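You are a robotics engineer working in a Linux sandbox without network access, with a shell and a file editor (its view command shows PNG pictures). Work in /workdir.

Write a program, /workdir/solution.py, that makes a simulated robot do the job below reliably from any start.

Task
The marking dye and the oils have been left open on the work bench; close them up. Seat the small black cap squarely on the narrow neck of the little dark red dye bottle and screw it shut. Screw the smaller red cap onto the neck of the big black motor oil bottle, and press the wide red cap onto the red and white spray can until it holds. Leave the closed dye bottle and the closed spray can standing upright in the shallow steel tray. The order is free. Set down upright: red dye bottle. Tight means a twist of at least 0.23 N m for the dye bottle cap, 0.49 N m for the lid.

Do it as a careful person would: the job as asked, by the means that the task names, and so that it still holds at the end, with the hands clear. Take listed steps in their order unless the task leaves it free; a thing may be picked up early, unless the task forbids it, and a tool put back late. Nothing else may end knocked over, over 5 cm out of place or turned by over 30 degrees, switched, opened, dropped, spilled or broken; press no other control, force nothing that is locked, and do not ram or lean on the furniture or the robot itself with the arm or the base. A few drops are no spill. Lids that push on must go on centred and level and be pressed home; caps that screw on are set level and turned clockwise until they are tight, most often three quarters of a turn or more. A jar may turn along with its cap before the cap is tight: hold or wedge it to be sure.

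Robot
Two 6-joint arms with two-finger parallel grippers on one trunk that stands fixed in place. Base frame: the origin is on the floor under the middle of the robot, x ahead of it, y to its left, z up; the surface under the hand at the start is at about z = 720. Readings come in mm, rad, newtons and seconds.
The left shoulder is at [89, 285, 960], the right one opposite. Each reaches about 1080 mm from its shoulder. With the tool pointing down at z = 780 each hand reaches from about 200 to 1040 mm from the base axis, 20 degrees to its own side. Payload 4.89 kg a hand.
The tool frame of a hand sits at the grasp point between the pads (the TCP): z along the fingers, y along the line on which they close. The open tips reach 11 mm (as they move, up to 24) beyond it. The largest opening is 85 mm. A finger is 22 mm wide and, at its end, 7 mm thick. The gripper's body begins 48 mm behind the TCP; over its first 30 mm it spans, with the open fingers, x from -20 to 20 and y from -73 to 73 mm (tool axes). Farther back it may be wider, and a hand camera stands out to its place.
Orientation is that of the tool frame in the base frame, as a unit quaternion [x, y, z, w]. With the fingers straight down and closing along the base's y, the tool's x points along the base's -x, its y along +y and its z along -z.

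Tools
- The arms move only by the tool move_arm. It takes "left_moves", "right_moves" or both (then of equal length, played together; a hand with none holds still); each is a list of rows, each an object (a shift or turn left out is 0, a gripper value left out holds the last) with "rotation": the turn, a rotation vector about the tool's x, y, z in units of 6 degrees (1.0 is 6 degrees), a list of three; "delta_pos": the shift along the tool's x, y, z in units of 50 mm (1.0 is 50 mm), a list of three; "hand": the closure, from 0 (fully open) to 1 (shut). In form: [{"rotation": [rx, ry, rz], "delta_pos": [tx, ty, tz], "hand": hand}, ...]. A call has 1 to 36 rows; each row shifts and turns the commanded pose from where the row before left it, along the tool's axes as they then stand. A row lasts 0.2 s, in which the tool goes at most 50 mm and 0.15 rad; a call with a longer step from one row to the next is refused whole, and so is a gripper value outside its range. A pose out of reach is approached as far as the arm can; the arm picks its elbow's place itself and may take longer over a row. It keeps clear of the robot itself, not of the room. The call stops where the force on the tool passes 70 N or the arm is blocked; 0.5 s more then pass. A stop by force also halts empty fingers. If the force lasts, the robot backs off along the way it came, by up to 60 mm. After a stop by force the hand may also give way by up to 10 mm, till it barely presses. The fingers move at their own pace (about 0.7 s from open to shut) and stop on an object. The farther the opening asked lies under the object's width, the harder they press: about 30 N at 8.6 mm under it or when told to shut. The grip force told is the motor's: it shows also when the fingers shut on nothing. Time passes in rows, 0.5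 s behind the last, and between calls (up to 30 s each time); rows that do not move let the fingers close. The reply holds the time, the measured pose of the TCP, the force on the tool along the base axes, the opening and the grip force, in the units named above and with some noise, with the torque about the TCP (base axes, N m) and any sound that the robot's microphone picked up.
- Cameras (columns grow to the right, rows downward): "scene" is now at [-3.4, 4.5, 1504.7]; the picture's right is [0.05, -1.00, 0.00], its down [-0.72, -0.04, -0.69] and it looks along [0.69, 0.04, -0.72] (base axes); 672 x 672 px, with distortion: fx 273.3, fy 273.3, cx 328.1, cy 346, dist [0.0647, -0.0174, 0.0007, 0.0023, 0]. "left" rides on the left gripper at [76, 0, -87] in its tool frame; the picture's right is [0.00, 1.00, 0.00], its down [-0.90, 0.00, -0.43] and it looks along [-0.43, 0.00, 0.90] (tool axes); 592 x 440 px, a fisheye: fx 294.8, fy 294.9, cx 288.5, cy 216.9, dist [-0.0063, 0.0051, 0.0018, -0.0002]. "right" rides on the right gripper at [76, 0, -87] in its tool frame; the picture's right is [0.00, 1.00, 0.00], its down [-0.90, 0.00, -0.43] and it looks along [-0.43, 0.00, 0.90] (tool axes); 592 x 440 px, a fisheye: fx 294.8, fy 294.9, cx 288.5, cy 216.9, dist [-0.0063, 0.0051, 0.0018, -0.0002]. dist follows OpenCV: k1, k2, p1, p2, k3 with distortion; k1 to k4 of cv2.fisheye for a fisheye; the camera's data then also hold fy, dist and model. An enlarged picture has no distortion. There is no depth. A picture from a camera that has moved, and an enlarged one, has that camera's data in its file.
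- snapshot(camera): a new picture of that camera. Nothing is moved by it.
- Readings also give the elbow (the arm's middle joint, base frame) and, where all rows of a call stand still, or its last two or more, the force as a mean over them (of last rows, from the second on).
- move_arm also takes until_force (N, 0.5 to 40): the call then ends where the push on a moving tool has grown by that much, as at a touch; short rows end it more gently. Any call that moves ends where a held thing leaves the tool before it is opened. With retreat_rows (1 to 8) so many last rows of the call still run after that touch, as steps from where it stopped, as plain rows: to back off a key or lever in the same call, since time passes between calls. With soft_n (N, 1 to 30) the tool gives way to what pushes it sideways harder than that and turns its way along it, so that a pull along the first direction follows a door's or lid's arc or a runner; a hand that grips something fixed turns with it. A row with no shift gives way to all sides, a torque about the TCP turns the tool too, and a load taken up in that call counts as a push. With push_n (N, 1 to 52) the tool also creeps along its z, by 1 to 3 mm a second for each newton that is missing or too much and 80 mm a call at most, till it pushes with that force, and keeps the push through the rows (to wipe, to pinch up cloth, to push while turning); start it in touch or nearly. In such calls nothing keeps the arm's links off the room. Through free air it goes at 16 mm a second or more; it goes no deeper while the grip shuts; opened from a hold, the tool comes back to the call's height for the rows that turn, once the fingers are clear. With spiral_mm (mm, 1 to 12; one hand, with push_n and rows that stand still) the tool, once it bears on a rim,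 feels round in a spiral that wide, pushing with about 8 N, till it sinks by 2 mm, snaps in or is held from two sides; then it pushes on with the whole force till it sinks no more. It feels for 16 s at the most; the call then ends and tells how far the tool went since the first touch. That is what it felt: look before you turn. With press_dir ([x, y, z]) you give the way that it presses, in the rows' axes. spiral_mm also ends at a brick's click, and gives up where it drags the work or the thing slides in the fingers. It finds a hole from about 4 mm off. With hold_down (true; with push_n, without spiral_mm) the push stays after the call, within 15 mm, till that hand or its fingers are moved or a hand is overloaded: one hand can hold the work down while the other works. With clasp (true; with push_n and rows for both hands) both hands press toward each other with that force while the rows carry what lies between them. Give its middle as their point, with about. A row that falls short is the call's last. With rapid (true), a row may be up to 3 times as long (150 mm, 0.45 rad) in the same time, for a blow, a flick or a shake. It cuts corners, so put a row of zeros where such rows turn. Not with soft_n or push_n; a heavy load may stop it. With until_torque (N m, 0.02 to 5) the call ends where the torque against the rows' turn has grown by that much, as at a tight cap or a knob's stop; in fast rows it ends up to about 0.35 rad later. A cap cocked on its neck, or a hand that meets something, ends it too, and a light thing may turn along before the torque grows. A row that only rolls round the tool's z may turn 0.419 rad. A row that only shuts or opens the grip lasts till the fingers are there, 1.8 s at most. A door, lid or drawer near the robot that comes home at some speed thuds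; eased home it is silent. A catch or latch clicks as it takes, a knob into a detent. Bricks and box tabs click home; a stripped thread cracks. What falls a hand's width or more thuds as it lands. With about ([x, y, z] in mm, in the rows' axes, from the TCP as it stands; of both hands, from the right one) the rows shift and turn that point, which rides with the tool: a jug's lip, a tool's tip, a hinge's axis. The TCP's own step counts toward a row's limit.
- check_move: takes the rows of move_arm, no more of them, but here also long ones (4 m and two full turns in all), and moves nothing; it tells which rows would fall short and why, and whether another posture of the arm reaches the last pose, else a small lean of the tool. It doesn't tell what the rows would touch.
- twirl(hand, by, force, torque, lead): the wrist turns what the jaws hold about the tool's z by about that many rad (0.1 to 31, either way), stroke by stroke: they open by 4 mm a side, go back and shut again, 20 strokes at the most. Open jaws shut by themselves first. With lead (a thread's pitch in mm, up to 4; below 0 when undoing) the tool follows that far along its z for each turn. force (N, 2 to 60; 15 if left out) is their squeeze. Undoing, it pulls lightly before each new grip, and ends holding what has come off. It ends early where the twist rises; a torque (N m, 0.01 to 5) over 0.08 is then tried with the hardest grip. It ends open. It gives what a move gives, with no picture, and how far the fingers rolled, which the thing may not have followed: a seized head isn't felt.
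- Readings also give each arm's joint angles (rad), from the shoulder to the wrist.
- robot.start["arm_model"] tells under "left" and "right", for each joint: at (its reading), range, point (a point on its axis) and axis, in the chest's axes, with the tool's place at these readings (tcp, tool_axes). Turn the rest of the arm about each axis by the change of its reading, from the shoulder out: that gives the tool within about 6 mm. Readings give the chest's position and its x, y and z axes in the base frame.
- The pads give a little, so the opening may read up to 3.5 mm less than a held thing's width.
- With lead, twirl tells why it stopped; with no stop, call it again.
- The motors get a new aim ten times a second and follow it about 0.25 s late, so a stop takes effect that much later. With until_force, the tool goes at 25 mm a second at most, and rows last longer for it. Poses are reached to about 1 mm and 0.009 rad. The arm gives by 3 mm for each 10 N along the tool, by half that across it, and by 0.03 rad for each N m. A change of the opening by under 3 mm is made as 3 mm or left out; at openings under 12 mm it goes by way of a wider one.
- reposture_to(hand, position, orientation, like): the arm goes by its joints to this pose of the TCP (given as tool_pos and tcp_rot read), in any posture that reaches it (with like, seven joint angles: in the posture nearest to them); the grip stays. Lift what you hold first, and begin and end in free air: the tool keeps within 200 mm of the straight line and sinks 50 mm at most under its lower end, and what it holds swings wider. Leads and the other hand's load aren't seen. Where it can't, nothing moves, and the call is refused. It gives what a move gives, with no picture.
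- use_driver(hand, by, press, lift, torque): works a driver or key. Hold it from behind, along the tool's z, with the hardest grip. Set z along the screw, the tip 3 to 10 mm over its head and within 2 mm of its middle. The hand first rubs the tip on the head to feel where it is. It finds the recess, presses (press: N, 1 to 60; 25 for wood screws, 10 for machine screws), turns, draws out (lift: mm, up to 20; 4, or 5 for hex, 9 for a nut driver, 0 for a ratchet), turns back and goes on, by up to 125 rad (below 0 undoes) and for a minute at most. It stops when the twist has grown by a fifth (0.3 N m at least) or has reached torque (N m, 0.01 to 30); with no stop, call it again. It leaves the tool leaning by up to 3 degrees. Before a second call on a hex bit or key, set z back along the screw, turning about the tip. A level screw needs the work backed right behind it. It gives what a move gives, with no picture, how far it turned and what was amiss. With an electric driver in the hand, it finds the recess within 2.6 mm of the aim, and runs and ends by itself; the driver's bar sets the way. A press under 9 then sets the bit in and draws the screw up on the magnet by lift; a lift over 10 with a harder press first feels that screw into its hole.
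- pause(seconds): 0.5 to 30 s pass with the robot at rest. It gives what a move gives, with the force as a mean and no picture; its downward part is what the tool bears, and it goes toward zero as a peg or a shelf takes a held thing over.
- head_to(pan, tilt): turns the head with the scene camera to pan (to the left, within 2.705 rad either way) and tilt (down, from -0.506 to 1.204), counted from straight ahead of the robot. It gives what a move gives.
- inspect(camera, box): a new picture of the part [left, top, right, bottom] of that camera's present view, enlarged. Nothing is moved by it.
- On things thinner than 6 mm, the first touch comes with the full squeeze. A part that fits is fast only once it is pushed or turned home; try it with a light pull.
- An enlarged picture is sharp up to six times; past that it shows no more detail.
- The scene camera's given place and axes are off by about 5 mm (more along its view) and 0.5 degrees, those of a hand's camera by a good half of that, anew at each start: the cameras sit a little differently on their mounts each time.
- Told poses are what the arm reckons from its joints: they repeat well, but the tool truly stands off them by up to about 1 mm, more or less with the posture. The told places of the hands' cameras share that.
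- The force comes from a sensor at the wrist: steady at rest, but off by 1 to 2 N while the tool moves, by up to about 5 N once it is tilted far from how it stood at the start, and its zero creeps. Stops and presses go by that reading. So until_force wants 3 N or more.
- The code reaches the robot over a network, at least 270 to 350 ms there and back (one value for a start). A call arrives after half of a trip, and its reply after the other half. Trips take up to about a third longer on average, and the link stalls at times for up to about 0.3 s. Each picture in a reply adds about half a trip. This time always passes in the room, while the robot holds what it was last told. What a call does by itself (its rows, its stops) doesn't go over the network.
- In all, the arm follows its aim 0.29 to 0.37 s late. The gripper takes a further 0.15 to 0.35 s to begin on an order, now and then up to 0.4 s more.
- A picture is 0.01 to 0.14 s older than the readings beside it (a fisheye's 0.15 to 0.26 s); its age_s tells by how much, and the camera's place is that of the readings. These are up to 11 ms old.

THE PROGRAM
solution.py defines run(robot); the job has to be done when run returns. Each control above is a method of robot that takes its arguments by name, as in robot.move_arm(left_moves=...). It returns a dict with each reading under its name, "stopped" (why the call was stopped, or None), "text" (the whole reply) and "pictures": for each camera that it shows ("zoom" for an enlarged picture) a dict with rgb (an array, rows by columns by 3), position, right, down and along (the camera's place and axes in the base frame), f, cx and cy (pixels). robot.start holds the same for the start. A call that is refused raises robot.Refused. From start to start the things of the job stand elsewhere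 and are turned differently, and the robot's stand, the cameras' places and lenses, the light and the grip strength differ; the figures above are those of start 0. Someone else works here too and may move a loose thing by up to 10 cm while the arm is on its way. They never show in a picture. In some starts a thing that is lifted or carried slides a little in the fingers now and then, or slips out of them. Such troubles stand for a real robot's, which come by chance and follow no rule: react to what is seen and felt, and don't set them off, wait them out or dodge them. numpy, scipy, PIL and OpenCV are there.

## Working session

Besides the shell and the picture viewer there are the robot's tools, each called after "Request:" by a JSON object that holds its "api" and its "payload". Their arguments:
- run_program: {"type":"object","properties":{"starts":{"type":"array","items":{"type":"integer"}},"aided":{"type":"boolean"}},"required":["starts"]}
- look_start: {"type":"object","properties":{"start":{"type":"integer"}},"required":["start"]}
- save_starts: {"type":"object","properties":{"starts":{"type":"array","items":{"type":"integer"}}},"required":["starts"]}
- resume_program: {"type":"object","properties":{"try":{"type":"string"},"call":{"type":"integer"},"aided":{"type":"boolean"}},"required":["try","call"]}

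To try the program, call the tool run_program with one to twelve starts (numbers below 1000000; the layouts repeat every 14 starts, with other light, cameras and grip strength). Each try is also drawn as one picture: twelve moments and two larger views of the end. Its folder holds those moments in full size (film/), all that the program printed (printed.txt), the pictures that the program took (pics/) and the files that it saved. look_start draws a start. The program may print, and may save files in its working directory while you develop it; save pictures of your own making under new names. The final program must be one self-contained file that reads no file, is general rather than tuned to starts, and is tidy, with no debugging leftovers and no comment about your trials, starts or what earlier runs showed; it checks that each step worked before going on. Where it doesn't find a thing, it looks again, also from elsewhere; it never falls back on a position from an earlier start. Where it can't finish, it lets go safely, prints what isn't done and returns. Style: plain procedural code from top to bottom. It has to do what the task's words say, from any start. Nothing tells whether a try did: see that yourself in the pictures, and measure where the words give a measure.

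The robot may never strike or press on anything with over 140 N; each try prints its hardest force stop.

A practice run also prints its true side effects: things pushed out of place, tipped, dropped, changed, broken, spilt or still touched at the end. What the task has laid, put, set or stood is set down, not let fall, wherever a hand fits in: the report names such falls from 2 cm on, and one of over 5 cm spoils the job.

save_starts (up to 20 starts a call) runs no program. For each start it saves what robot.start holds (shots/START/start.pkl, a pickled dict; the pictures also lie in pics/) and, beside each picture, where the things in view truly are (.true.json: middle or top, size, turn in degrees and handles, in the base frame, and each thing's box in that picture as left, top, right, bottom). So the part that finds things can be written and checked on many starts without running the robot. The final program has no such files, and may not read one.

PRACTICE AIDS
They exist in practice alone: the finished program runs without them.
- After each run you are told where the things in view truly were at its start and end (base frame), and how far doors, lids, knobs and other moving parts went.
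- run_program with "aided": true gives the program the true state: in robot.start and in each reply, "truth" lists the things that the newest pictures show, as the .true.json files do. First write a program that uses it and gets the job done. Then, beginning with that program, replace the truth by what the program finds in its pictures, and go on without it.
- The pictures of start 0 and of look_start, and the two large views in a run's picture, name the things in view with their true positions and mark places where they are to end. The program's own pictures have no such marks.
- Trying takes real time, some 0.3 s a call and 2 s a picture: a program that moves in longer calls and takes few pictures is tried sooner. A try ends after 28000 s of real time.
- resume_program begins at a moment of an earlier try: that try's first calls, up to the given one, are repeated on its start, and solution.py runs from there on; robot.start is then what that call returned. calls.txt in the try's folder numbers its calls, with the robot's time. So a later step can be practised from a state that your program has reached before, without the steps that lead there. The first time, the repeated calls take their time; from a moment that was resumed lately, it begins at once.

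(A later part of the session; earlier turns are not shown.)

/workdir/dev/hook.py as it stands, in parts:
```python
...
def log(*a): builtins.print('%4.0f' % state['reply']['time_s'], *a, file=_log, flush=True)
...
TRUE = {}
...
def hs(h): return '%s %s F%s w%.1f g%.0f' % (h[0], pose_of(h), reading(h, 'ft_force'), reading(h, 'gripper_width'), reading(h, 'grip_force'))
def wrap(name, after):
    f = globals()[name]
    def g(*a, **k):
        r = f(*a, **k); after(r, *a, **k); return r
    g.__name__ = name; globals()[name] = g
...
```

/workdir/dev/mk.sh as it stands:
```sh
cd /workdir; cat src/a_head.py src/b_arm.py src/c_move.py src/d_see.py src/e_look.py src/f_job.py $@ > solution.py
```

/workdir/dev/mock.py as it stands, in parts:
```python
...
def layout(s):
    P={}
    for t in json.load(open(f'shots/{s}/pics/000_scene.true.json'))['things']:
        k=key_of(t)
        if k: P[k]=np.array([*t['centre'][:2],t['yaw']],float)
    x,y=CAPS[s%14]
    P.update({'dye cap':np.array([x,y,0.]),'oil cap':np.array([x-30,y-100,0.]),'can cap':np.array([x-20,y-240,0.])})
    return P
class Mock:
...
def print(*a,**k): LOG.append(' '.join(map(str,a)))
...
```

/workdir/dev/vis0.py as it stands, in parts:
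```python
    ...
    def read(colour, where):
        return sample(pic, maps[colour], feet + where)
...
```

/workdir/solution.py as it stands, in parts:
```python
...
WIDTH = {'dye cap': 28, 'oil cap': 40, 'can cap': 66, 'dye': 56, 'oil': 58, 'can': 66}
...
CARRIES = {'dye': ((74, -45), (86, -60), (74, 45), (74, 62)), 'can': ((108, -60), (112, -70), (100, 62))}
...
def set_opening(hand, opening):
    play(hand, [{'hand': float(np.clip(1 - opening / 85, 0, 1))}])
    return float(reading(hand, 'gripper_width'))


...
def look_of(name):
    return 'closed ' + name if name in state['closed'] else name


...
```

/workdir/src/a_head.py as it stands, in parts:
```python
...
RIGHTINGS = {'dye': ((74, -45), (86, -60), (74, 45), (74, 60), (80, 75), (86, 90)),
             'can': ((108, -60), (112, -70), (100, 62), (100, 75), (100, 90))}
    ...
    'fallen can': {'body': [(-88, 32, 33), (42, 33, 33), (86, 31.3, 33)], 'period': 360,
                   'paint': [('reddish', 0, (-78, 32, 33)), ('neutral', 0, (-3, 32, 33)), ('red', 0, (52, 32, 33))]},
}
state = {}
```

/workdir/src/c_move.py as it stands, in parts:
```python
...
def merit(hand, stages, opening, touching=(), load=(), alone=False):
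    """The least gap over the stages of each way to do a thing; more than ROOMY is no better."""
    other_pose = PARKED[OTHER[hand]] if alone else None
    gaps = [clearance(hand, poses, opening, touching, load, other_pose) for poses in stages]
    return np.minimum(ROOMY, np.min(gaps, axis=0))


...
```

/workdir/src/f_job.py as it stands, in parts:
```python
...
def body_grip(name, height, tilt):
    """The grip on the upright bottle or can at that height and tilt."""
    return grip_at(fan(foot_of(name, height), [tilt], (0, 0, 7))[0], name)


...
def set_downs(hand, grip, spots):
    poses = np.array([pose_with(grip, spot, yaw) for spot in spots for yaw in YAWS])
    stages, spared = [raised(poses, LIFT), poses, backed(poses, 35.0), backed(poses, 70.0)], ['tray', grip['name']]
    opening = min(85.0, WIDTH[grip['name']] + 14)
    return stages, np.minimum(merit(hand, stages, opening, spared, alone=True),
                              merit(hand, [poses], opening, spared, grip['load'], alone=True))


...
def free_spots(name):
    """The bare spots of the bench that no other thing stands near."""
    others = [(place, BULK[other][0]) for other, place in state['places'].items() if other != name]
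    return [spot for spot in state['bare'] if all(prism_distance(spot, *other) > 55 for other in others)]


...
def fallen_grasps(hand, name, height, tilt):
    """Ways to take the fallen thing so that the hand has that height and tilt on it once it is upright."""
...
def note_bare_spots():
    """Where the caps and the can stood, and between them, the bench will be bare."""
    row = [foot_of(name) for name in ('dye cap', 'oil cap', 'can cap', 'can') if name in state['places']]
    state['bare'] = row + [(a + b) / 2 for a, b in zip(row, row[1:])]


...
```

```bash
cd /workdir; sed -i "s/('neutral', 0, (-3, 32, 33)), ('red', 0, (52, 32, 33))/('neutral', 0, (36, 32, 33)), ('red', 0, (52, 32, 33))/" src/a_head.py; python dev/t9.py dev/a.png 'fallen can' 250 -270 runs/034_start103/pics/{365,378,386}_zoom.png
cat > dev/x4.py <<'E'
import sys; sys.path.insert(0,'dev'); import builtins
import mock as M; from mock import np
for s,name,q,gone in [(1004,'dye',(215,139,103),1),(1007,'dye',(217,79,78),1),(1009,'dye',(212,299,269),1),(1010,'can',(206,-120,269),0),(1011,'can',(285,-318,133),0),(1015,'can',(234,-312,231),0),(1017,'can',(285,-132,25),0),(1023,'dye',(282,223,133),1),(1025,'can',(268,-276,232),0)]:
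    P=M.layout(s%14); m=M.Mock(); M.state.clear(); M.state.update(robot=m,reply=m.start,places=P,closed={'can','dye','oil'},stowed=set(),fallen={name},held=None,bare=[]); M.note_bare_spots()
    for k in list(P):
        if 'cap' in k or (k=='can' and gone): del P[k]
    P[name]=np.array(q,float); spots=M.free_spots(name); builtins.print(s,name,q,'oil',P['oil'][:2],'spots',len(spots))
    for hand in M.SIDE:
        out=[]
        for h,t in M.RIGHTINGS[name]:
            st,g=M.fallen_grasps(hand,name,h,t); k=g.argmax()
            out.append('%d:%s/%.0f'%(t,','.join('%.0f'%M.merit(hand,[p],85.,[name],alone=True)[k] for p in st),M.set_downs(hand,M.body_grip(name,h,t),spots)[1].max()))
        builtins.print('   ',hand,*out)
E
python dev/x4.py
```

```text
034_start103/pics/365_zoom.png 0.49 [ 253. -267.  158.] edge 0.51 reddish 1.00 neutral 1.00 red 0.96
034_start103/pics/378_zoom.png 0.63 [ 248. -273.  158.] edge 0.64 reddish 1.00 neutral 1.00 red 0.99
034_start103/pics/386_zoom.png 0.56 [ 249. -272.  158.] edge 0.55 reddish 1.00 neutral 1.00 red 1.00
1004 dye (215, 139, 103) oil [349. -44.] spots 3
    left -45:-1000,-1000,-1000/25 -60:-1000,-1000,-1000/-4 45:-1000,-1000,-1000/25 60:-1000,-1000,-1000/25 75:-1000,-1000,-1000/-10 90:25,6,-10/-156
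    right -45:-61,-120,-158/25 -60:-2,-81,-120/25 45:-71,-120,-158/25 60:-39,-65,-109/25 75:6,5,-23/25 90:25,-1,-10/-36
1007 dye (217, 79, 78) oil [409.  84.] spots 6
    left -45:-1000,-1000,-1000/25 -60:-1000,-1000,-1000/25 45:-1000,-1000,-1000/25 60:-1000,-1000,-1000/25 75:25,11,-10/25 90:25,11,-10/-36
    right -45:25,8,-10/25 -60:25,11,-10/25 45:-1000,-1000,-1000/25 60:25,9,-10/25 75:25,11,-10/25 90:25,11,-10/-36
1009 dye (212, 299, 269) oil [341.  72.] spots 7
    left -45:25,2,-10/25 -60:25,3,-10/25 45:25,2,-44/25 60:-1000,-1000,-1000/25 75:-1000,-1000,-1000/25 90:-1000,-1000,-1000/-36
    right -45:-96,-16,-10/25 -60:-90,-16,-16/25 45:-96,-0,-44/25 60:-95,-25,-25/25 75:-91,-49,-37/25 90:-90,-59,-66/-36
1010 can (206, -120, 269) oil [365. -15.] spots 7
    left -60:25,0,-28/25 -70:25,9,-10/25 62:25,8,-17/25 75:25,9,-9/25 90:25,11,-9/20
    right -60:-1000,-1000,-1000/25 -70:-1000,-1000,-1000/25 62:-1000,-1000,-1000/25 75:-1000,-1000,-1000/25 90:25,11,-9/20
1011 can (285, -318, 133) oil [ 362. -115.] spots 6
    left -60:25,5,-21/19 -70:25,25,-7/5 62:25,17,-16/19 75:25,25,-24/11 90:25,25,6/-11
    right -60:-1000,-1000,-1000/25 -70:-1000,-1000,-1000/23 62:-1000,-1000,-1000/25 75:-1000,-1000,-1000/25 90:-1000,-1000,-1000/14
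1015 can (234, -312, 231) oil [455. -84.] spots 7
    left -60:-60,-122,-148/25 -70:-54,-117,-139/25 62:-58,-121,-144/25 75:-34,-95,-118/25 90:4,-9,-49/20
    right -60:-1000,-1000,-1000/25 -70:-1000,-1000,-1000/25 62:-1000,-1000,-1000/25 75:-1000,-1000,-1000/25 90:-1000,-1000,-1000/20
1017 can (285, -132, 25) oil [ 412. -117.] spots 7
    left -60:25,-20,-32/25 -70:25,-10,-13/25 62:25,-37,-37/25 75:25,-22,-25/25 90:25,0,-4/20
    right -60:25,-20,-32/25 -70:25,-10,-13/25 62:-1000,-1000,-1000/25 75:-1000,-1000,-1000/25 90:-1000,-1000,-1000/20
1023 dye (282, 223, 133) oil [341.  72.] spots 7
    left -45:-1000,-1000,-1000/25 -60:-1000,-1000,-1000/25 45:-1000,-1000,-1000/25 60:-1000,-1000,-1000/25 75:-1000,-1000,-1000/25 90:-1000,-1000,-1000/-36
    right -45:-105,-177,-213/25 -60:-47,-98,-137/25 45:-105,-177,-213/25 60:-30,-77,-122/25 75:24,16,-27/25 90:25,11,-5/-36
1025 can (268, -276, 232) oil [ 362. -115.] spots 6
    left -60:-40,-96,-116/19 -70:-11,-69,-95/5 62:-30,-87,-112/19 75:25,-27,-61/11 90:25,25,2/-11
    right -60:-1000,-1000,-1000/25 -70:-1000,-1000,-1000/23 62:-1000,-1000,-1000/25 75:-1000,-1000,-1000/25 90:-1000,-1000,-1000/14
```

```bash
cd /workdir; cat > dev/drop.py <<'E'


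# ---- dev: let the carried vessel fall once, somewhere on its way
DROPPED = set()
_play = play
def play(hand, rows, **options):
    held = state['held'] and state['held'][1]['name']
    if held in CARRIES and held not in DROPPED and len(rows) > 14 and not options:
        DROPPED.add(held)
        rng = np.random.default_rng(int(abs(state['robot'].start['left_tool_pos'][0]) * 10) + len(DROPPED))
        k = int(rng.integers(1, max(3, len(rows) // 2)))
        rows = rows[:k + 5]; rows[k] = dict(rows[k], hand=1 - (WIDTH[held] + 6) / 85)
        _play(hand, rows); set_opening(hand, 0); log('FAULT drop', held, k, hs(hand))
        return 'dropped'
    return _play(hand, rows, **options)
wrap('search', lambda r, names, with_head: r and log('search', {n: (look_of(n), state['places'][n]) for n in r}, {n: (TRUE[n]['centre'], TRUE[n]['tilt']) for n in r if n in TRUE}))
E
awk 'length>120{print FILENAME": "FNR}' src/*.py; sh dev/mk.sh dev/hook.py dev/drop.py; python -c "import ast;ast.parse(open('solution.py').read())"; python -m pyflakes solution.py 2>/dev/null | head
```

```text
(no output)
```

Request:
{"api": "run_program", "payload": {"starts": [70,71,72,73,74,75,76,77,78,79,80,81], "aided": true}}

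```text
start 70: the program ran to its end; ended at 1347 s after 717 calls; force stops 0; side effects: none; picture: runs/035_start70/film.png
truly, at the start (base frame, mm): marking dye bottle middle [514.0, 305.0, 789.0], turned 32.0 degrees; steel parts tray middle [956.0, 210.0, 731.0], turned -88.0 degrees; motor oil bottle middle [594.0, -20.0, 831.0], turned -174.0 degrees; penetrating oil can middle [402.0, -253.0, 801.0], turned 98.0 degrees; dye bottle cap middle [471.0, 150.0, 727.0], turned -90.0 degrees; bench scale tare button middle [665.0, 185.0, 739.0], slid to -0.0 (shut 0.0, open 2.0); lid middle [451.0, -90.0, 743.0], turned -90.0 degrees; lid middle [441.0, 50.0, 731.0], turned -90.0 degrees
truly, at the end (base frame, mm): marking dye bottle middle [959.0, 152.0, 793.0], turned 28.0 degrees; steel parts tray middle [956.0, 210.0, 731.0], turned -88.0 degrees; motor oil bottle middle [593.0, -20.0, 831.0], turned -174.0 degrees; penetrating oil can middle [956.0, 264.0, 805.0], turned -157.0 degrees; lid middle [593.0, -20.0, 936.0], turned 7.0 degrees
truly, parts that move: bench scale tare button slides from 0 (shut) to 2 (open) mm: -0 at the start, -0 to -0 on the way, -0 at the end
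stand_in_tray: the left hand was stopped: dropped
stand_in_tray: the left hand was stopped: dropped

start 71: the program ran to its end; ended at 2085 s after 1063 calls; force stops 0; side effects: lubricant tipped; lubricant was dropped, not set down; picture: runs/035_start71/film.png
truly, at the start (base frame, mm): marking dye bottle middle [332.0, 238.0, 789.0], turned 5.0 degrees; steel parts tray middle [715.0, 205.0, 731.0], turned -88.0 degrees; motor oil bottle middle [341.0, 72.0, 831.0], turned 103.0 degrees; penetrating oil can middle [358.0, -118.0, 801.0], turned -31.0 degrees; worn dressing stone middle [765.0, 525.0, 1059.0], turned -65.0 degrees; worn dressing stone middle [780.0, 600.0, 1055.0], turned -100.0 degrees; worn dressing stone middle [865.0, 555.0, 1057.0], turned -55.0 degrees; grease tin lid middle [765.0, 612.0, 926.0], turned -90.0 degrees; pliers middle [552.0, -28.0, 728.0], turned 5.0 degrees; long tee wrench middle [753.0, 454.0, 790.0], turned -104.0 degrees; wire brush middle [535.0, 60.0, 740.0], turned 0.0 degrees; steel pipe foot middle [640.0, -200.0, 759.0], turned -90.0 degrees; middle tee wrench middle [830.0, 444.0, 805.0], turned -52.0 degrees; grease tin middle [765.0, 612.0, 867.0], turned -90.0 degrees; sanding drum middle [945.0, 522.0, 1051.0], turned -90.0 degrees; bench scale middle [510.0, 235.0, 729.0], turned -90.0 degrees
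truly, at the end (base frame, mm): marking dye bottle middle [337.0, 235.0, 789.0], turned 5.0 degrees; steel parts tray middle [715.0, 205.0, 731.0], turned -88.0 degrees; motor oil bottle middle [339.0, 71.0, 831.0], turned 105.0 degrees; penetrating oil can middle [392.0, 118.0, 753.0], turned -152.0 degrees; worn dressing stone middle [765.0, 525.0, 1059.0], turned -65.0 degrees; steel tee bracket middle [515.0, -330.0, 757.0], turned -86.0 degrees; dye bottle cap middle [337.0, 235.0, 856.0], turned 10.0 degrees; worn dressing stone middle [780.0, 600.0, 1055.0], turned -100.0 degrees; earth magnet middle [648.0, -476.0, 755.0], turned -115.0 degrees; steel base plate middle [645.0, -335.0, 736.0], turned -93.0 degrees
truly, parts that move: bench scale tare button slides from 0 (shut) to 2 (open) mm: -0 at the start, -0 to -0 on the way, -0 at the end
stand_in_tray: the left hand was stopped: dropped
stand_up: the left hand has no room
stand_up: the left hand has no room
stand_up: the left hand has no room
stand_up: the left hand has no room
stand_up: the left hand has no room
stand_up: the left hand has no room
stand_up: the left hand has no room
Not done: stand the spray can in the tray
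stand_in_tray: the dye has slid down in the fingers
stand_in_tray: the dye has slid down in the fingers
stand_in_tray: the dye has slid down in the fingers
stand_in_tray: the dye has slid down in the fingers
stand_in_tray: the dye has slid down in the fingers
stand_in_tray: the dye has slid down in the fingers
stand_in_tray: the dye has slid down in the fingers
stand_in_tray: the dye has slid down in the fingers
Not done: stand the dye bottle in the tray

start 72: the program ran to its end; ended at 1535 s after 800 calls; force stops 0; side effects: red flask tipped; lubricant tipped; lubricant was dropped, not set down; red flask was dropped, not set down; marking dye bottle was let fall 13 cm into its place; penetrating oil can was let fall 15 cm into its place; picture: runs/035_start72/film.png
truly, at the start (base frame, mm): marking dye bottle middle [335.0, 273.0, 789.0], turned 95.0 degrees; steel parts tray middle [799.0, 208.0, 731.0], turned 95.0 degrees; motor oil bottle middle [365.0, -15.0, 831.0], turned -115.0 degrees; penetrating oil can middle [326.0, -181.0, 801.0], turned 97.0 degrees; steel tee bracket middle [515.0, -280.0, 757.0], turned -86.0 degrees; steel pipe foot middle [640.0, -150.0, 759.0], turned -90.0 degrees; steel base plate middle [645.0, -285.0, 736.0], turned -93.0 degrees; pliers middle [589.0, -23.0, 728.0], turned 5.0 degrees; steel lug middle [760.0, -180.0, 735.0], turned -75.0 degrees; earth magnet middle [648.0, -426.0, 755.0], turned -115.0 degrees; wire brush middle [572.0, 65.0, 740.0], turned 0.0 degrees; lid middle [247.0, -90.0, 743.0], turned -90.0 degrees
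truly, at the end (base frame, mm): marking dye bottle middle [293.0, 263.0, 748.0], turned 88.0 degrees; steel parts tray middle [799.0, 208.0, 731.0], turned 95.0 degrees; motor oil bottle middle [364.0, -16.0, 831.0], turned -115.0 degrees; penetrating oil can middle [637.0, -78.0, 765.0], turned 89.0 degrees; worn dressing stone middle [765.0, 575.0, 1059.0], turned -65.0 degrees; steel tee bracket middle [515.0, -280.0, 757.0], turned -86.0 degrees; earth magnet middle [648.0, -426.0, 755.0], turned -115.0 degrees; lid middle [364.0, -16.0, 936.0], turned 14.0 degrees; drive wheel middle [650.0, -665.0, 850.0], turned to 0.0 degrees (shut 0.0, open 360.0)
truly, parts that move: drive wheel turns from 0 (shut) to 360 (open) degrees: 0 at the start, 0 to 0 on the way, 0 at the end; bench scale tare button slides from 0 (shut) to 2 (open) mm: -0 at the start, -0 to -0 on the way, -0 at the end
stand_in_tray: the can has slid down in the fingers
stand_in_tray: the left hand was stopped: dropped
stand_up: the can was missed
stand_up: the can was missed
stand_up: the can was missed
stand_up: the can was missed
stand_up: the can was missed
stand_up: the can was missed
Not done: stand the spray can in the tray
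stand_in_tray: the left hand was stopped: dropped
stand_up: the right hand has no room
stand_up: the right hand has no room
stand_up: the right hand has no room
stand_up: the right hand has no room
stand_up: the right hand has no room
stand_up: the right hand has no room
stand_up: the right hand has no room
Not done: stand the dye bottle in the tray

start 73: the program ran to its end; ended at 1483 s after 745 calls; force stops 0; side effects: none; picture: runs/035_start73/film.png
truly, at the start (base frame, mm): marking dye bottle middle [293.0, 103.0, 789.0], turned 18.0 degrees; steel parts tray middle [797.0, 202.0, 731.0], turned 112.0 degrees; motor oil bottle middle [362.0, -115.0, 831.0], turned -65.0 degrees; penetrating oil can middle [259.0, -250.0, 801.0], turned -62.0 degrees; earth magnet middle [698.0, -476.0, 755.0], turned -115.0 degrees; drive wheel middle [700.0, -715.0, 850.0], turned to 0.0 degrees (shut 0.0, open 360.0); wire brush middle [530.0, 15.0, 740.0], turned 0.0 degrees; steel base plate middle [695.0, -335.0, 736.0], turned -93.0 degrees; steel tee bracket middle [565.0, -330.0, 757.0], turned -86.0 degrees; bench scale middle [505.0, 190.0, 729.0], turned -90.0 degrees; bench scale tare button middle [419.0, 135.0, 739.0], slid to -0.0 (shut 0.0, open 2.0); angle iron offcut middle [825.0, -400.0, 735.0], turned -96.0 degrees; quench pot middle [835.0, -625.0, 773.0], turned -90.0 degrees; pliers middle [547.0, -73.0, 728.0], turned 5.0 degrees; steel pipe foot middle [690.0, -200.0, 759.0], turned -90.0 degrees
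truly, at the end (base frame, mm): marking dye bottle middle [770.0, 258.0, 793.0], turned 96.0 degrees; steel parts tray middle [797.0, 202.0, 731.0], turned 112.0 degrees; motor oil bottle middle [366.0, -115.0, 831.0], turned -65.0 degrees; penetrating oil can middle [816.0, 149.0, 805.0], turned 57.0 degrees; lid middle [366.0, -115.0, 936.0], turned 18.0 degrees; steel tee bracket middle [565.0, -330.0, 757.0], turned -86.0 degrees; worn dressing stone middle [815.0, 525.0, 1059.0], turned -65.0 degrees
truly, parts that move: drive wheel turns from 0 (shut) to 360 (open) degrees: 0 at the start, 0 to 0 on the way, 0 at the end; bench scale tare button slides from 0 (shut) to 2 (open) mm: -0 at the start, -0 to -0 on the way, -0 at the end; torch trigger slides from 0 (shut) to 5 (open) mm: -0 at the start, -0 to -0 on the way, -0 at the end
stand_in_tray: the left hand was stopped: dropped
stand_in_tray: the dye has slid down in the fingers
stand_in_tray: the left hand was stopped: dropped

start 74: the program ran to its end; ended at 2180 s after 1081 calls; force stops 0; side effects: red flask tipped; lubricant tipped; lubricant was dropped, not set down; red flask was dropped, not set down; lubricant/cap was dropped, not set down; picture: runs/035_start74/film.png
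truly, at the start (base frame, mm): marking dye bottle middle [380.0, 252.0, 789.0], turned 131.0 degrees; steel parts tray middle [863.0, 234.0, 731.0], turned 1.0 degrees; motor oil bottle middle [377.0, -145.0, 831.0], turned 96.0 degrees; penetrating oil can middle [410.0, -267.0, 801.0], turned 86.0 degrees; steel tee bracket middle [615.0, -330.0, 757.0], turned -86.0 degrees; steel pipe foot middle [740.0, -200.0, 759.0], turned -90.0 degrees; steel base plate middle [745.0, -335.0, 736.0], turned -93.0 degrees; pliers middle [616.0, -73.0, 728.0], turned 5.0 degrees; steel lug middle [860.0, -230.0, 735.0], turned -75.0 degrees; earth magnet middle [748.0, -476.0, 755.0], turned -115.0 degrees; bench scale tare button middle [488.0, 135.0, 739.0], slid to -0.0 (shut 0.0, open 2.0); bench scale middle [574.0, 190.0, 729.0], turned -90.0 degrees; wire brush middle [599.0, 15.0, 740.0], turned 0.0 degrees; angle iron offcut middle [875.0, -400.0, 735.0], turned -96.0 degrees
truly, at the end (base frame, mm): marking dye bottle middle [-407.0, 781.0, 28.0], turned -60.0 degrees; steel parts tray middle [863.0, 234.0, 731.0], turned 1.0 degrees; motor oil bottle middle [377.0, -135.0, 831.0], turned 97.0 degrees; penetrating oil can middle [344.0, -484.0, 753.0], turned 122.0 degrees; lid middle [377.0, -135.0, 936.0], turned 8.0 degrees; steel tee bracket middle [615.0, -330.0, 757.0], turned -86.0 degrees
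truly, parts that move: bench scale tare button slides from 0 (shut) to 2 (open) mm: -0 at the start, -0 to -0 on the way, -0 at the end; feed slide switch turns from 0 (shut) to 90 (open) degrees: 0 at the start, 0 to 0 on the way, 0 at the end; torch trigger slides from 0 (shut) to 5 (open) mm: -0 at the start, -0 to -0 on the way, -0 at the end; drive wheel turns from 0 (shut) to 360 (open) degrees: 0 at the start, 0 to 0 on the way, 0 at the end
stand_in_tray: the right hand was stopped: dropped
recover: the right hand could not get where it was sent
stand_up: the left hand has no room
stand_up: the left hand has no room
stand_up: the left hand has no room
stand_up: the left hand has no room
stand_up: the left hand has no room
stand_up: the left hand has no room
stand_up: the left hand has no room
Not done: stand the spray can in the tray
stand_in_tray: the left hand was stopped: dropped
stand_in_tray: the dye is not where it was
stand_in_tray: the dye is not where it was
stand_in_tray: the dye is not where it was
stand_in_tray: the dye is not where it was
stand_in_tray: the dye is not where it was
stand_in_tray: the dye is not where it was
stand_in_tray: the dye is not where it was
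Not done: stand the dye bottle in the tray

start 75: the program ran to its end; ended at 1760 s after 939 calls; force stops 0; side effects: red flask tipped; red flask was dropped, not set down; picture: runs/035_start75/film.png
truly, at the start (base frame, mm): marking dye bottle middle [352.0, 244.0, 789.0], turned 35.0 degrees; steel parts tray middle [847.0, 251.0, 731.0], turned -81.0 degrees; motor oil bottle middle [428.0, 49.0, 831.0], turned 75.0 degrees; penetrating oil can middle [422.0, -363.0, 801.0], turned -84.0 degrees; steel tee bracket middle [565.0, -280.0, 757.0], turned -86.0 degrees; bench scale middle [608.0, 240.0, 729.0], turned -90.0 degrees; bench scale tare button middle [522.0, 185.0, 739.0], slid to -0.0 (shut 0.0, open 2.0); steel pipe foot middle [690.0, -150.0, 759.0], turned -90.0 degrees; steel base plate middle [695.0, -285.0, 736.0], turned -93.0 degrees; wire brush middle [633.0, 65.0, 740.0], turned 0.0 degrees; worn dressing stone middle [815.0, 575.0, 1059.0], turned -65.0 degrees; pliers middle [650.0, -23.0, 728.0], turned 5.0 degrees; earth magnet middle [698.0, -426.0, 755.0], turned -115.0 degrees; steel lug middle [810.0, -180.0, 735.0], turned -75.0 degrees; long tee wrench middle [803.0, 504.0, 790.0], turned -104.0 degrees; lid middle [308.0, -90.0, 743.0], turned -90.0 degrees
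truly, at the end (base frame, mm): marking dye bottle middle [395.0, 598.0, 28.0], turned 13.0 degrees; steel parts tray middle [847.0, 251.0, 731.0], turned -81.0 degrees; motor oil bottle middle [429.0, 49.0, 831.0], turned 74.0 degrees; penetrating oil can middle [842.0, 308.0, 805.0], turned -41.0 degrees; steel tee bracket middle [565.0, -280.0, 757.0], turned -86.0 degrees
truly, parts that move: bench scale tare button slides from 0 (shut) to 2 (open) mm: -0 at the start, -0 to -0 on the way, -0 at the end; drive wheel turns from 0 (shut) to 360 (open) degrees: 0 at the start, 0 to 0 on the way, 0 at the end; torch trigger slides from 0 (shut) to 5 (open) mm: -0 at the start, -0 to -0 on the way, -0 at the end; bench grinder start button slides from 0 (shut) to 5 (open) mm: -0 at the start, -0 to -0 on the way, -0 at the end; bench grinder stop button slides from 0 (shut) to 5 (open) mm: -0 at the start, -0 to -0 on the way, -0 at the end
stand_in_tray: the left hand was stopped: dropped
stand_in_tray: the left hand was stopped: dropped
stand_in_tray: the dye is not where it was
stand_in_tray: the dye is not where it was
stand_in_tray: the dye is not where it was
stand_in_tray: the dye is not where it was
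stand_in_tray: the dye is not where it was
stand_in_tray: the dye is not where it was
stand_in_tray: the dye is not where it was
Not done: stand the dye bottle in the tray

start 76: the program ran to its end; ended at 1534 s after 774 calls; force stops 0; side effects: lubricant tipped; lubricant/cap was dropped, not set down; lubricant was dropped, not set down; red flask was dropped, not set down; picture: runs/035_start76/film.png
truly, at the start (base frame, mm): marking dye bottle middle [268.0, 288.0, 789.0], turned -84.0 degrees; steel parts tray middle [827.0, 184.0, 731.0], turned -86.0 degrees; motor oil bottle middle [320.0, 57.0, 831.0], turned 64.0 degrees; penetrating oil can middle [380.0, -105.0, 801.0], turned 109.0 degrees; worn dressing stone middle [815.0, 575.0, 1059.0], turned -65.0 degrees; worn dressing stone middle [830.0, 650.0, 1055.0], turned -100.0 degrees; worn dressing stone middle [915.0, 605.0, 1057.0], turned -55.0 degrees; grease tin lid middle [815.0, 662.0, 926.0], turned -90.0 degrees; pliers middle [572.0, -23.0, 728.0], turned 5.0 degrees; steel pipe foot middle [690.0, -150.0, 759.0], turned -90.0 degrees; wire brush middle [555.0, 65.0, 740.0], turned 0.0 degrees; sanding drum middle [995.0, 572.0, 1051.0], turned -90.0 degrees; long tee wrench middle [803.0, 504.0, 790.0], turned -104.0 degrees; grease tin middle [815.0, 662.0, 867.0], turned -90.0 degrees; steel tee bracket middle [565.0, -280.0, 757.0], turned -86.0 degrees; middle tee wrench middle [880.0, 494.0, 805.0], turned -52.0 degrees
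truly, at the end (base frame, mm): marking dye bottle middle [835.0, 123.0, 793.0], turned -86.0 degrees; steel parts tray middle [827.0, 184.0, 731.0], turned -86.0 degrees; motor oil bottle middle [318.0, 57.0, 831.0], turned 63.0 degrees; penetrating oil can middle [405.0, 35.0, 753.0], turned 12.0 degrees; steel tee bracket middle [565.0, -280.0, 757.0], turned -86.0 degrees; worn dressing stone middle [815.0, 575.0, 1059.0], turned -65.0 degrees
truly, parts that move: bench scale tare button slides from 0 (shut) to 2 (open) mm: -0 at the start, -0 to -0 on the way, -0 at the end
stand_in_tray: the left hand was stopped: dropped
stand_up: the left hand has no room
stand_up: the left hand has no room
stand_up: the left hand has no room
stand_up: the left hand has no room
stand_up: the left hand has no room
stand_up: the left hand has no room
stand_up: the left hand has no room
Not done: stand the spray can in the tray
stand_in_tray: the left hand was stopped: dropped

start 77: the program ran to its end; ended at 1768 s after 949 calls; force stops 0; side effects: red flask tipped; wire brush tipped; wire brush was pushed out of place; red flask was dropped, not set down; picture: runs/035_start77/film.png
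truly, at the start (base frame, mm): marking dye bottle middle [264.0, 204.0, 789.0], turned -90.0 degrees; steel parts tray middle [878.0, 250.0, 731.0], turned 92.0 degrees; motor oil bottle middle [455.0, -84.0, 831.0], turned 128.0 degrees; penetrating oil can middle [383.0, -218.0, 801.0], turned 12.0 degrees; worn dressing stone middle [865.0, 575.0, 1059.0], turned -65.0 degrees; bench scale middle [648.0, 240.0, 729.0], turned -90.0 degrees; bench scale tare button middle [562.0, 185.0, 739.0], slid to -0.0 (shut 0.0, open 2.0); steel tee bracket middle [615.0, -280.0, 757.0], turned -86.0 degrees; long tee wrench middle [853.0, 504.0, 790.0], turned -104.0 degrees; wire brush middle [673.0, 65.0, 740.0], turned 0.0 degrees; worn dressing stone middle [880.0, 650.0, 1055.0], turned -100.0 degrees; middle tee wrench middle [930.0, 494.0, 805.0], turned -52.0 degrees; steel base plate middle [745.0, -285.0, 736.0], turned -93.0 degrees; steel pipe foot middle [740.0, -150.0, 759.0], turned -90.0 degrees; worn dressing stone middle [965.0, 605.0, 1057.0], turned -55.0 degrees; grease tin lid middle [865.0, 662.0, 926.0], turned -90.0 degrees
truly, at the end (base frame, mm): marking dye bottle middle [-393.0, 398.0, 28.0], turned 1.0 degrees; steel parts tray middle [878.0, 250.0, 731.0], turned 92.0 degrees; motor oil bottle middle [454.0, -85.0, 831.0], turned 129.0 degrees; penetrating oil can middle [872.0, 308.0, 805.0], turned -38.0 degrees; lid middle [454.0, -85.0, 936.0], turned 8.0 degrees; steel tee bracket middle [615.0, -280.0, 757.0], turned -86.0 degrees
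truly, parts that move: bench scale tare button slides from 0 (shut) to 2 (open) mm: -0 at the start, -0 to -0 on the way, -0 at the end; feed slide switch turns from 0 (shut) to 90 (open) degrees: 0 at the start, 0 to 0 on the way, 0 at the end
stand_in_tray: the left hand was stopped: dropped
stand_in_tray: the left hand was stopped: dropped
stand_in_tray: the dye is not where it was
stand_in_tray: the dye is not where it was
stand_in_tray: the dye is not where it was
stand_in_tray: the dye is not where it was
stand_in_tray: the dye is not where it was
stand_in_tray: the dye is not where it was
stand_in_tray: the dye is not where it was
Not done: stand the dye bottle in the tray

start 78: the program ran to its end; ended at 1291 s after 684 calls; force stops 0; side effects: none; picture: runs/035_start78/film.png
truly, at the start (base frame, mm): marking dye bottle middle [312.0, 133.0, 789.0], turned 2.0 degrees; steel parts tray middle [831.0, 167.0, 731.0], turned -99.0 degrees; motor oil bottle middle [388.0, -51.0, 831.0], turned 26.0 degrees; penetrating oil can middle [310.0, -222.0, 801.0], turned 74.0 degrees; steel tee bracket middle [565.0, -280.0, 757.0], turned -86.0 degrees; bench scale middle [526.0, 240.0, 729.0], turned -90.0 degrees; bench scale tare button middle [440.0, 185.0, 739.0], slid to -0.0 (shut 0.0, open 2.0); steel pipe foot middle [690.0, -150.0, 759.0], turned -90.0 degrees; worn dressing stone middle [815.0, 575.0, 1059.0], turned -65.0 degrees; wire brush middle [551.0, 65.0, 740.0], turned 0.0 degrees; steel base plate middle [695.0, -285.0, 736.0], turned -93.0 degrees; pliers middle [568.0, -23.0, 728.0], turned 5.0 degrees; earth magnet middle [698.0, -426.0, 755.0], turned -115.0 degrees; long tee wrench middle [803.0, 504.0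, 790.0], turned -104.0 degrees
truly, at the end (base frame, mm): marking dye bottle middle [837.0, 220.0, 793.0], turned -20.0 degrees; steel parts tray middle [831.0, 167.0, 731.0], turned -99.0 degrees; motor oil bottle middle [388.0, -51.0, 831.0], turned 25.0 degrees; penetrating oil can middle [824.0, 108.0, 805.0], turned 88.0 degrees; lid middle [388.0, -51.0, 936.0], turned 6.0 degrees; steel tee bracket middle [565.0, -280.0, 757.0], turned -86.0 degrees
truly, parts that move: bench scale tare button slides from 0 (shut) to 2 (open) mm: -0 at the start, -0 to -0 on the way, -0 at the end; drive wheel turns from 0 (shut) to 360 (open) degrees: 0 at the start, 0 to 0 on the way, 0 at the end; torch trigger slides from 0 (shut) to 5 (open) mm: -0 at the start, -0 to -0 on the way, -0 at the end; bench grinder start button slides from 0 (shut) to 5 (open) mm: -0 at the start, -0 to -0 on the way, -0 at the end
stand_in_tray: the left hand was stopped: dropped
stand_in_tray: the left hand was stopped: dropped

start 79: the program ran to its end; ended at 1308 s after 706 calls; force stops 0; side effects: none; picture: runs/035_start79/film.png
truly, at the start (base frame, mm): marking dye bottle middle [388.0, 215.0, 789.0], turned -12.0 degrees; steel parts tray middle [844.0, 160.0, 731.0], turned -94.0 degrees; motor oil bottle middle [412.0, -117.0, 831.0], turned 82.0 degrees; penetrating oil can middle [228.0, -239.0, 801.0], turned -36.0 degrees; steel tee bracket middle [565.0, -330.0, 757.0], turned -86.0 degrees; steel base plate middle [695.0, -335.0, 736.0], turned -93.0 degrees; steel pipe foot middle [690.0, -200.0, 759.0], turned -90.0 degrees; earth magnet middle [698.0, -476.0, 755.0], turned -115.0 degrees; bench scale tare button middle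 [503.0, 135.0, 739.0], slid to -0.0 (shut 0.0, open 2.0); bench scale middle [589.0, 190.0, 729.0], turned -90.0 degrees; steel lug middle [810.0, -230.0, 735.0], turned -75.0 degrees; angle iron offcut middle [825.0, -400.0, 735.0], turned -96.0 degrees; pliers middle [631.0, -73.0, 728.0], turned 5.0 degrees; wire brush middle [614.0, 15.0, 740.0], turned 0.0 degrees; worn dressing stone middle [815.0, 525.0, 1059.0], turned -65.0 degrees
truly, at the end (base frame, mm): marking dye bottle middle [853.0, 216.0, 793.0], turned 145.0 degrees; steel parts tray middle [844.0, 160.0, 731.0], turned -94.0 degrees; motor oil bottle middle [413.0, -117.0, 831.0], turned 82.0 degrees; penetrating oil can middle [839.0, 107.0, 805.0], turned -44.0 degrees; lid middle [413.0, -117.0, 936.0], turned 11.0 degrees; steel tee bracket middle [565.0, -330.0, 757.0], turned -86.0 degrees; worn dressing stone middle [815.0, 525.0, 1059.0], turned -65.0 degrees
truly, parts that move: bench scale tare button slides from 0 (shut) to 2 (open) mm: -0 at the start, -0 to -0 on the way, -0 at the end; torch trigger slides from 0 (shut) to 5 (open) mm: -0 at the start, -0 to -0 on the way, -0 at the end
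stand_in_tray: the left hand was stopped: dropped
stand_in_tray: the left hand was stopped: dropped

start 80: the program ran to its end; ended at 1746 s after 1044 calls; force stops 0; side effects: lubricant tipped; lubricant was dropped, not set down; picture: runs/035_start80/film.png
truly, at the start (base frame, mm): marking dye bottle middle [293.0, 159.0, 789.0], turned -167.0 degrees; steel parts tray middle [830.0, 156.0, 731.0], turned -179.0 degrees; motor oil bottle middle [349.0, -44.0, 831.0], turned 87.0 degrees; penetrating oil can middle [415.0, -371.0, 801.0], turned 88.0 degrees; steel tee bracket middle [565.0, -380.0, 757.0], turned -86.0 degrees; steel base plate middle [695.0, -385.0, 736.0], turned -93.0 degrees; steel pipe foot middle [690.0, -250.0, 759.0], turned -90.0 degrees; earth magnet middle [698.0, -526.0, 755.0], turned -115.0 degrees; bench scale tare button middle [508.0, 85.0, 739.0], slid to -0.0 (shut 0.0, open 2.0); bench scale middle [594.0, 140.0, 729.0], turned -90.0 degrees; worn dressing stone middle [815.0, 475.0, 1059.0], turned -65.0 degrees
truly, at the end (base frame, mm): marking dye bottle middle [888.0, 162.0, 793.0], turned 85.0 degrees; steel parts tray middle [830.0, 156.0, 731.0], turned -179.0 degrees; motor oil bottle middle [349.0, -46.0, 831.0], turned 87.0 degrees; penetrating oil can middle [209.0, -461.0, 753.0], turned 169.0 degrees; steel tee bracket middle [565.0, -380.0, 757.0], turned -86.0 degrees; lid middle [349.0, -46.0, 936.0], turned 8.0 degrees; worn dressing stone middle [815.0, 475.0, 1059.0], turned -65.0 degrees
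truly, parts that move: bench scale tare button slides from 0 (shut) to 2 (open) mm: -0 at the start, -0 to -0 on the way, -0 at the end; drive wheel turns from 0 (shut) to 360 (open) degrees: 0 at the start, 0 to 0 on the way, 0 at the end; torch trigger slides from 0 (shut) to 5 (open) mm: -0 at the start, -0 to -0 on the way, -0 at the end
stand_in_tray: the left hand was stopped: dropped
stand_up: the right hand has no room
stand_up: the left hand has no room
stand_up: the right hand has no room
stand_up: the right hand has no room
stand_up: the right hand has no room
stand_up: the right hand has no room
stand_up: the right hand has no room
Not done: stand the spray can in the tray
stand_in_tray: the left hand was stopped: dropped

start 81: the program ran to its end; ended at 2418 s after 1214 calls; force stops 0; side effects: red flask tipped; lubricant tipped; lubricant on the floor; lubricant/cap on the floor; wire brush was pushed out of place; lubricant was dropped, not set down; picture: runs/035_start81/film.png
truly, at the start (base frame, mm): marking dye bottle middle [464.0, 227.0, 789.0], turned -85.0 degrees; steel parts tray middle [968.0, 115.0, 731.0], turned 165.0 degrees; motor oil bottle middle [449.0, -20.0, 831.0], turned -80.0 degrees; penetrating oil can middle [388.0, -198.0, 801.0], turned -114.0 degrees; bench scale tare button middle [571.0, 185.0, 739.0], slid to -0.0 (shut 0.0, open 2.0); bench scale middle [657.0, 240.0, 729.0], turned -90.0 degrees; lid middle [357.0, -90.0, 743.0], turned -90.0 degrees
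truly, at the end (base frame, mm): marking dye bottle middle [584.0, 47.0, 748.0], turned 141.0 degrees; steel parts tray middle [968.0, 115.0, 731.0], turned 165.0 degrees; motor oil bottle middle [448.0, -19.0, 831.0], turned -81.0 degrees; penetrating oil can middle [146.0, -417.0, 33.0], turned 89.0 degrees; lid middle [448.0, -19.0, 936.0], turned 6.0 degrees
truly, parts that move: bench scale tare button slides from 0 (shut) to 2 (open) mm: -0 at the start, -0 to -0 on the way, -0 at the end
stand_in_tray: the left hand was stopped: dropped
stand_in_tray: the can is not where it was
stand_in_tray: the can is not where it was
stand_in_tray: the can is not where it was
stand_in_tray: the can is not where it was
stand_in_tray: the can is not where it was
stand_in_tray: the can is not where it was
stand_in_tray: the can is not where it was
Not done: stand the spray can in the tray
stand_in_tray: the left hand was stopped: dropped
stand_up: the left hand has no room
stand_up: the left hand has no room
stand_up: the left hand has no room
stand_up: the left hand has no room
stand_up: the left hand has no room
stand_up: the left hand has no room
stand_up: the left hand has no room
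Not done: stand the dye bottle in the tray
```

```bash
cd /workdir; for d in runs/035_*; do echo "== $d"; grep -A12 "FAULT drop" $d/log.txt | grep "FAULT\|search\|heard" | cut -c1-230; done
```

```text
== runs/035_start70
 626 FAULT drop can 5 l [ 417.8 -226.7 1130.2  -46.3  -60.2] F[1.5 0.2 1.9] w0.0 g26
1084 FAULT drop dye 3 l [493.5  60.5 979.3  10.2 -45. ] F[0.8 0.7 0.8] w0.0 g25
1097 search {'dye': ('closed dye', array([449.,  51.,   0.]))} {'dye': ([440.0, 48.0, 789.0], 0)}
== runs/035_start71
 614 FAULT drop can 6 l [596.6  50.3 954.8  86.5 -60.1] F[-1.8 -3.1  0.2] w0.0 g29
 644 search {'can': ('fallen can', array([388., 122., 117.]))} {'can': ([392.0, 118.0, 753.0], 90)}
== runs/035_start72
 653 FAULT drop can 7 l [588.2   3.7 954.5 -94.1 -59.5] F[0.7 1.2 1.6] w0.0 g25
 667 search {'can': ('fallen can', array([651., -84.,  -2.]))} {'can': ([636.0, -78.0, 765.0], 90)}
1188 FAULT drop dye 3 l [525.6 220.8 921.8  50.3 -45.4] F[-1.   1.3 -1. ] w0.0 g25
1201 search {'dye': ('fallen dye', array([289., 261., 177.]))} {'dye': ([293.0, 263.0, 748.0], 90)}
== runs/035_start73
 606 FAULT drop can 2 l [ 188.3 -158.5 1054.2 -173.4  -59.9] F[-0.1  1.1  1.5] w0.0 g32
 621 search {'can': ('fallen can', array([ 322., -395.,  288.]))} {'can': ([320.0, -390.0, 753.0], 90)}
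1134 FAULT drop dye 7 l [600.2 198.7 922.5  23.9 -45.2] F[ 0.8 -0.2 -1.8] w0.0 g34
1146 search {'dye': ('fallen dye', array([523.,  36., 336.]))} {'dye': ([520.0, 36.0, 748.0], 90)}
== runs/035_start74
 583 FAULT drop can 11 r [ 365.4 -210.2 1130.3   28.4  -59.7] F[ 0.7  2.  -2.4] w0.0 g36
 633 search {'can': ('fallen can', array([ 336., -487.,  213.]))} {'can': ([344.0, -484.0, 753.0], 90)}
1316 FAULT drop dye 2 l [547.3 242.1 920.7  30.  -45.1] F[-1.1 -0.8  0.4] w0.0 g34
== runs/035_start75
 580 FAULT drop can 13 l [ 602.1  -63.6 1029.6   -8.9  -60.2] F[-3.9 -1.3 -2.1] w0.0 g22
 593 search {'can': ('fallen can', array([711., -42.,  13.]))} {'can': ([706.0, -44.0, 758.0], 94)}
1000 FAULT drop dye 7 l [675.1 209.  922.3  29.9 -45.4] F[-2.3 -1.1  0.2] w0.0 g23
== runs/035_start76
 643 FAULT drop can 3 l [561.5 -12.4 952.8  70.2 -60.3] F[-0.7  3.2  0.1] w0.0 g27
 672 search {'can': ('fallen can', array([401.,  40., 101.]))} {'can': ([404.0, 35.0, 753.0], 90)}
1250 FAULT drop dye 5 l [379.1 250.8 980.4  70.3 -45.3] F[-0.9  2.2 -0.5] w0.0 g28
1287 search {'dye': ('closed dye', array([270., 285.,   0.]))} {'dye': ([274.0, 285.0, 789.0], 0)}
== runs/035_start77
 574 FAULT drop can 18 l [ 662.    89.2 1129.9   -3.3  -59.9] F[-2.8  0.2  1.4] w0.0 g22
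 586 search {'can': ('fallen can', array([413.,  61., 147.]))} {'can': ([416.0, 51.0, 753.0], 90)}
1005 FAULT drop dye 10 l [670.8 190.8 921.1  70.  -45.2] F[1.3 1.  0.5] w0.0 g23
1006 heard thud
== runs/035_start78
 598 FAULT drop can 4 l [ 434.5 -140.3  979.4 -133.5  -60.3] F[ 2.8  0.2 -0.4] w0.0 g30
 612 search {'can': ('fallen can', array([ 394., -402.,  232.]))} {'can': ([390.0, -394.0, 753.0], 90)}
1031 FAULT drop dye 7 l [630.5 189.9 922.3   9.5 -45.1] F[ 1.4  0.6 -0.4] w0.0 g29
1044 search {'dye': ('closed dye', array([550., 175.,   0.]))} {'dye': ([526.0, 169.0, 807.0], 0)}
== runs/035_start79
 562 FAULT drop can 12 l [ 430.9 -119.4 1128.9  -80.2  -60.2] F[-0.9  0.1 -0.5] w0.0 g28
 574 search {'can': ('fallen can', array([ 376., -340.,  286.]))} {'can': ([376.0, -327.0, 753.0], 90)}
 974 FAULT drop dye 6 l [672.3 215.6 922.4   7.4 -45.1] F[-1.1  0.7 -0.7] w0.0 g21
 986 search {'dye': ('fallen dye', array([607.,  99., 258.]))} {'dye': ([592.0, 98.0, 765.0], 91)}
== runs/035_start80
 637 FAULT drop can 3 l [ 553.5 -211.   952.8  -81.9  -60. ] F[-0.3 -0.1 -0.6] w0.0 g28
 692 search {'can': ('fallen can', array([ 210., -471.,  259.]))} {'can': ([209.0, -461.0, 753.0], 90)}
1323 FAULT drop dye 9 l [677.9 159.2 920.4  50.4 -45.1] F[ 1.3 -1.9  0.6] w0.0 g30
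1370 search {'dye': ('fallen dye', array([588.,  51., 279.]))} {'dye': ([579.0, 53.0, 765.0], 91)}
== runs/035_start81
 596 FAULT drop can 9 l [ 592.9  -96.8 1030.3  -36.5  -60.3] F[ 0.3 -1.  -1.8] w0.0 g26
1558 FAULT drop dye 5 l [710.9 167.3 919.8   9.7 -44.8] F[ 0.  -1.  -0.9] w0.0 g24
1644 search {'dye': ('fallen dye', array([585.,  43., 229.]))} {'dye': ([584.0, 47.0, 748.0], 90)}
```

```bash
cd /workdir; grep "strip\|slid" runs/035_start71/log.txt | cut -c1-150 | tail -32; grep -h "strip" runs/035_*/log.txt | awk '{print $3}' | sort -n | uniq -c
```

```text
1510 PRINT stand_in_tray: the dye has slid down in the fingers
1595 strip 1 8.6 8.7 l [ 336.1  240.4  812.8 -100.   -44.9] F[ 2.  -0.3 -2.9] w53.9 g38
1600 strip 1 10.4 10.5 l [ 336.7  240.9  828.8 -100.   -44.9] F[ 1.6 -0.5 -3.4] w53.9 g38
1604 strip 1 11.4 11.6 l [ 335.5  240.4  843.6 -100.1  -44.8] F[ 1.8 -0.7 -2.8] w53.9 g38
1608 strip 5 14.9 15.2 l [ 336.6  241.7  858.3 -100.1  -44.8] F[ 1.8 -0.4 -2.8] w53.9 g38
1612 strip 10 15.6 20.4 l [ 336.6  240.6  873.2 -100.2  -45.3] F[ 1.5 -0.7 -3.1] w53.9 g38
1616 strip 16 15.8 22.2 l [336.  240.8 888.4 -99.5 -44.7] F[ 1.7 -0.6 -3. ] w53.9 g38
1616 PRINT stand_in_tray: the dye has slid down in the fingers
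1698 strip 1 6.2 6.6 l [ 336.4  240.   813.7 -100.1  -44.9] F[ 1.8 -0.3 -3.3] w53.9 g39
1702 strip 0 9.7 9.7 l [ 336.9  241.7  827.7 -100.1  -44.9] F[ 1.6 -0.4 -3.2] w53.9 g38
1706 strip 1 12.3 12.4 l [ 336.8  240.1  843.6 -100.1  -44.8] F[ 2.  -0.8 -3. ] w53.9 g38
1710 strip 2 15.9 16.5 l [ 336.4  240.7  857.8 -100.1  -44.9] F[ 1.8 -0.5 -3.4] w53.9 g38
1714 strip 8 17.1 20.0 l [ 336.1  241.1  873.6 -100.1  -44.8] F[ 1.8 -0.7 -3.4] w53.9 g38
1718 strip 10 18.5 22.4 l [337.  240.6 887.7 -99.9 -45.4] F[ 1.9 -1.  -3.2] w53.9 g38
1722 strip 24 20.8 26.6 l [ 336.5  241.2  903.2 -100.5  -44.8] F[ 1.8 -0.3 -3.5] w53.9 g38
1722 PRINT stand_in_tray: the dye has slid down in the fingers
1805 strip 0 7.0 7.0 l [336.6 242.2 813.5 -99.9 -45.2] F[ 1.9 -0.9 -3.2] w53.9 g37
1809 strip 1 9.5 9.8 l [336.7 241.  828.3 -99.9 -45.2] F[ 1.6 -0.7 -3.3] w53.9 g38
1813 strip 0 12.6 12.6 l [337.4 241.6 843.1 -99.9 -45.2] F[ 1.6 -0.6 -3.7] w53.9 g38
1817 strip 3 13.0 13.7 l [337.3 241.1 857.6 -99.9 -45.2] F[ 1.9 -0.9 -3.4] w53.9 g37
1822 strip 12 17.0 21.9 l [336.2 241.5 873.6 -99.9 -45.2] F[ 1.7 -1.1 -3.2] w53.9 g38
1826 strip 12 16.0 21.7 l [337.3 241.6 888.1 -99.9 -45.2] F[ 1.5 -0.6 -3.7] w53.9 g38
1830 strip 12 18.0 23.2 l [336.7 241.9 903.3 -99.9 -45.2] F[ 1.9 -0.6 -3.2] w53.9 g38
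1834 strip 21 21.7 25.8 l [336.7 241.2 918.3 -99.9 -45.2] F[ 2.2 -0.4 -3.8] w53.9 g38
1834 PRINT stand_in_tray: the dye has slid down in the fingers
1917 strip 2 8.2 9.2 l [ 337.4  240.6  814.1 -100.3  -45.1] F[ 1.5 -0.3 -3.5] w53.9 g38
1922 strip 1 12.3 12.3 l [ 337.9  240.3  828.8 -100.3  -45.1] F[ 1.6 -0.5 -3.2] w53.9 g37
1926 strip 2 15.6 15.8 l [ 338.3  240.5  844.8 -100.3  -45.1] F[ 1.3 -0.6 -3.3] w53.9 g37
1930 strip 6 16.7 18.7 l [ 338.1  240.3  858.8 -100.3  -45.1] F[ 1.5 -0.3 -3.9] w53.9 g38
1934 strip 8 16.0 20.1 l [ 337.6  240.2  873.6 -100.3  -45.1] F[ 1.6 -0.8 -2.9] w53.9 g37
1938 strip 14 15.6 22.2 l [ 338.3  239.9  889.  -100.3  -45.1] F[ 1.8 -0.3 -3. ] w53.9 g38
1938 PRINT stand_in_tray: the dye has slid down in the fingers
    284 0
     25 1
      8 2
      5 3
      3 5
      2 6
      3 7
      3 8
      1 9
      2 10
      6 11
      5 12
      2 13
      2 14
      1 16
      1 21
      1 22
      1 23
      2 24
      1 25
      1 26
      1 31
      1 40
```

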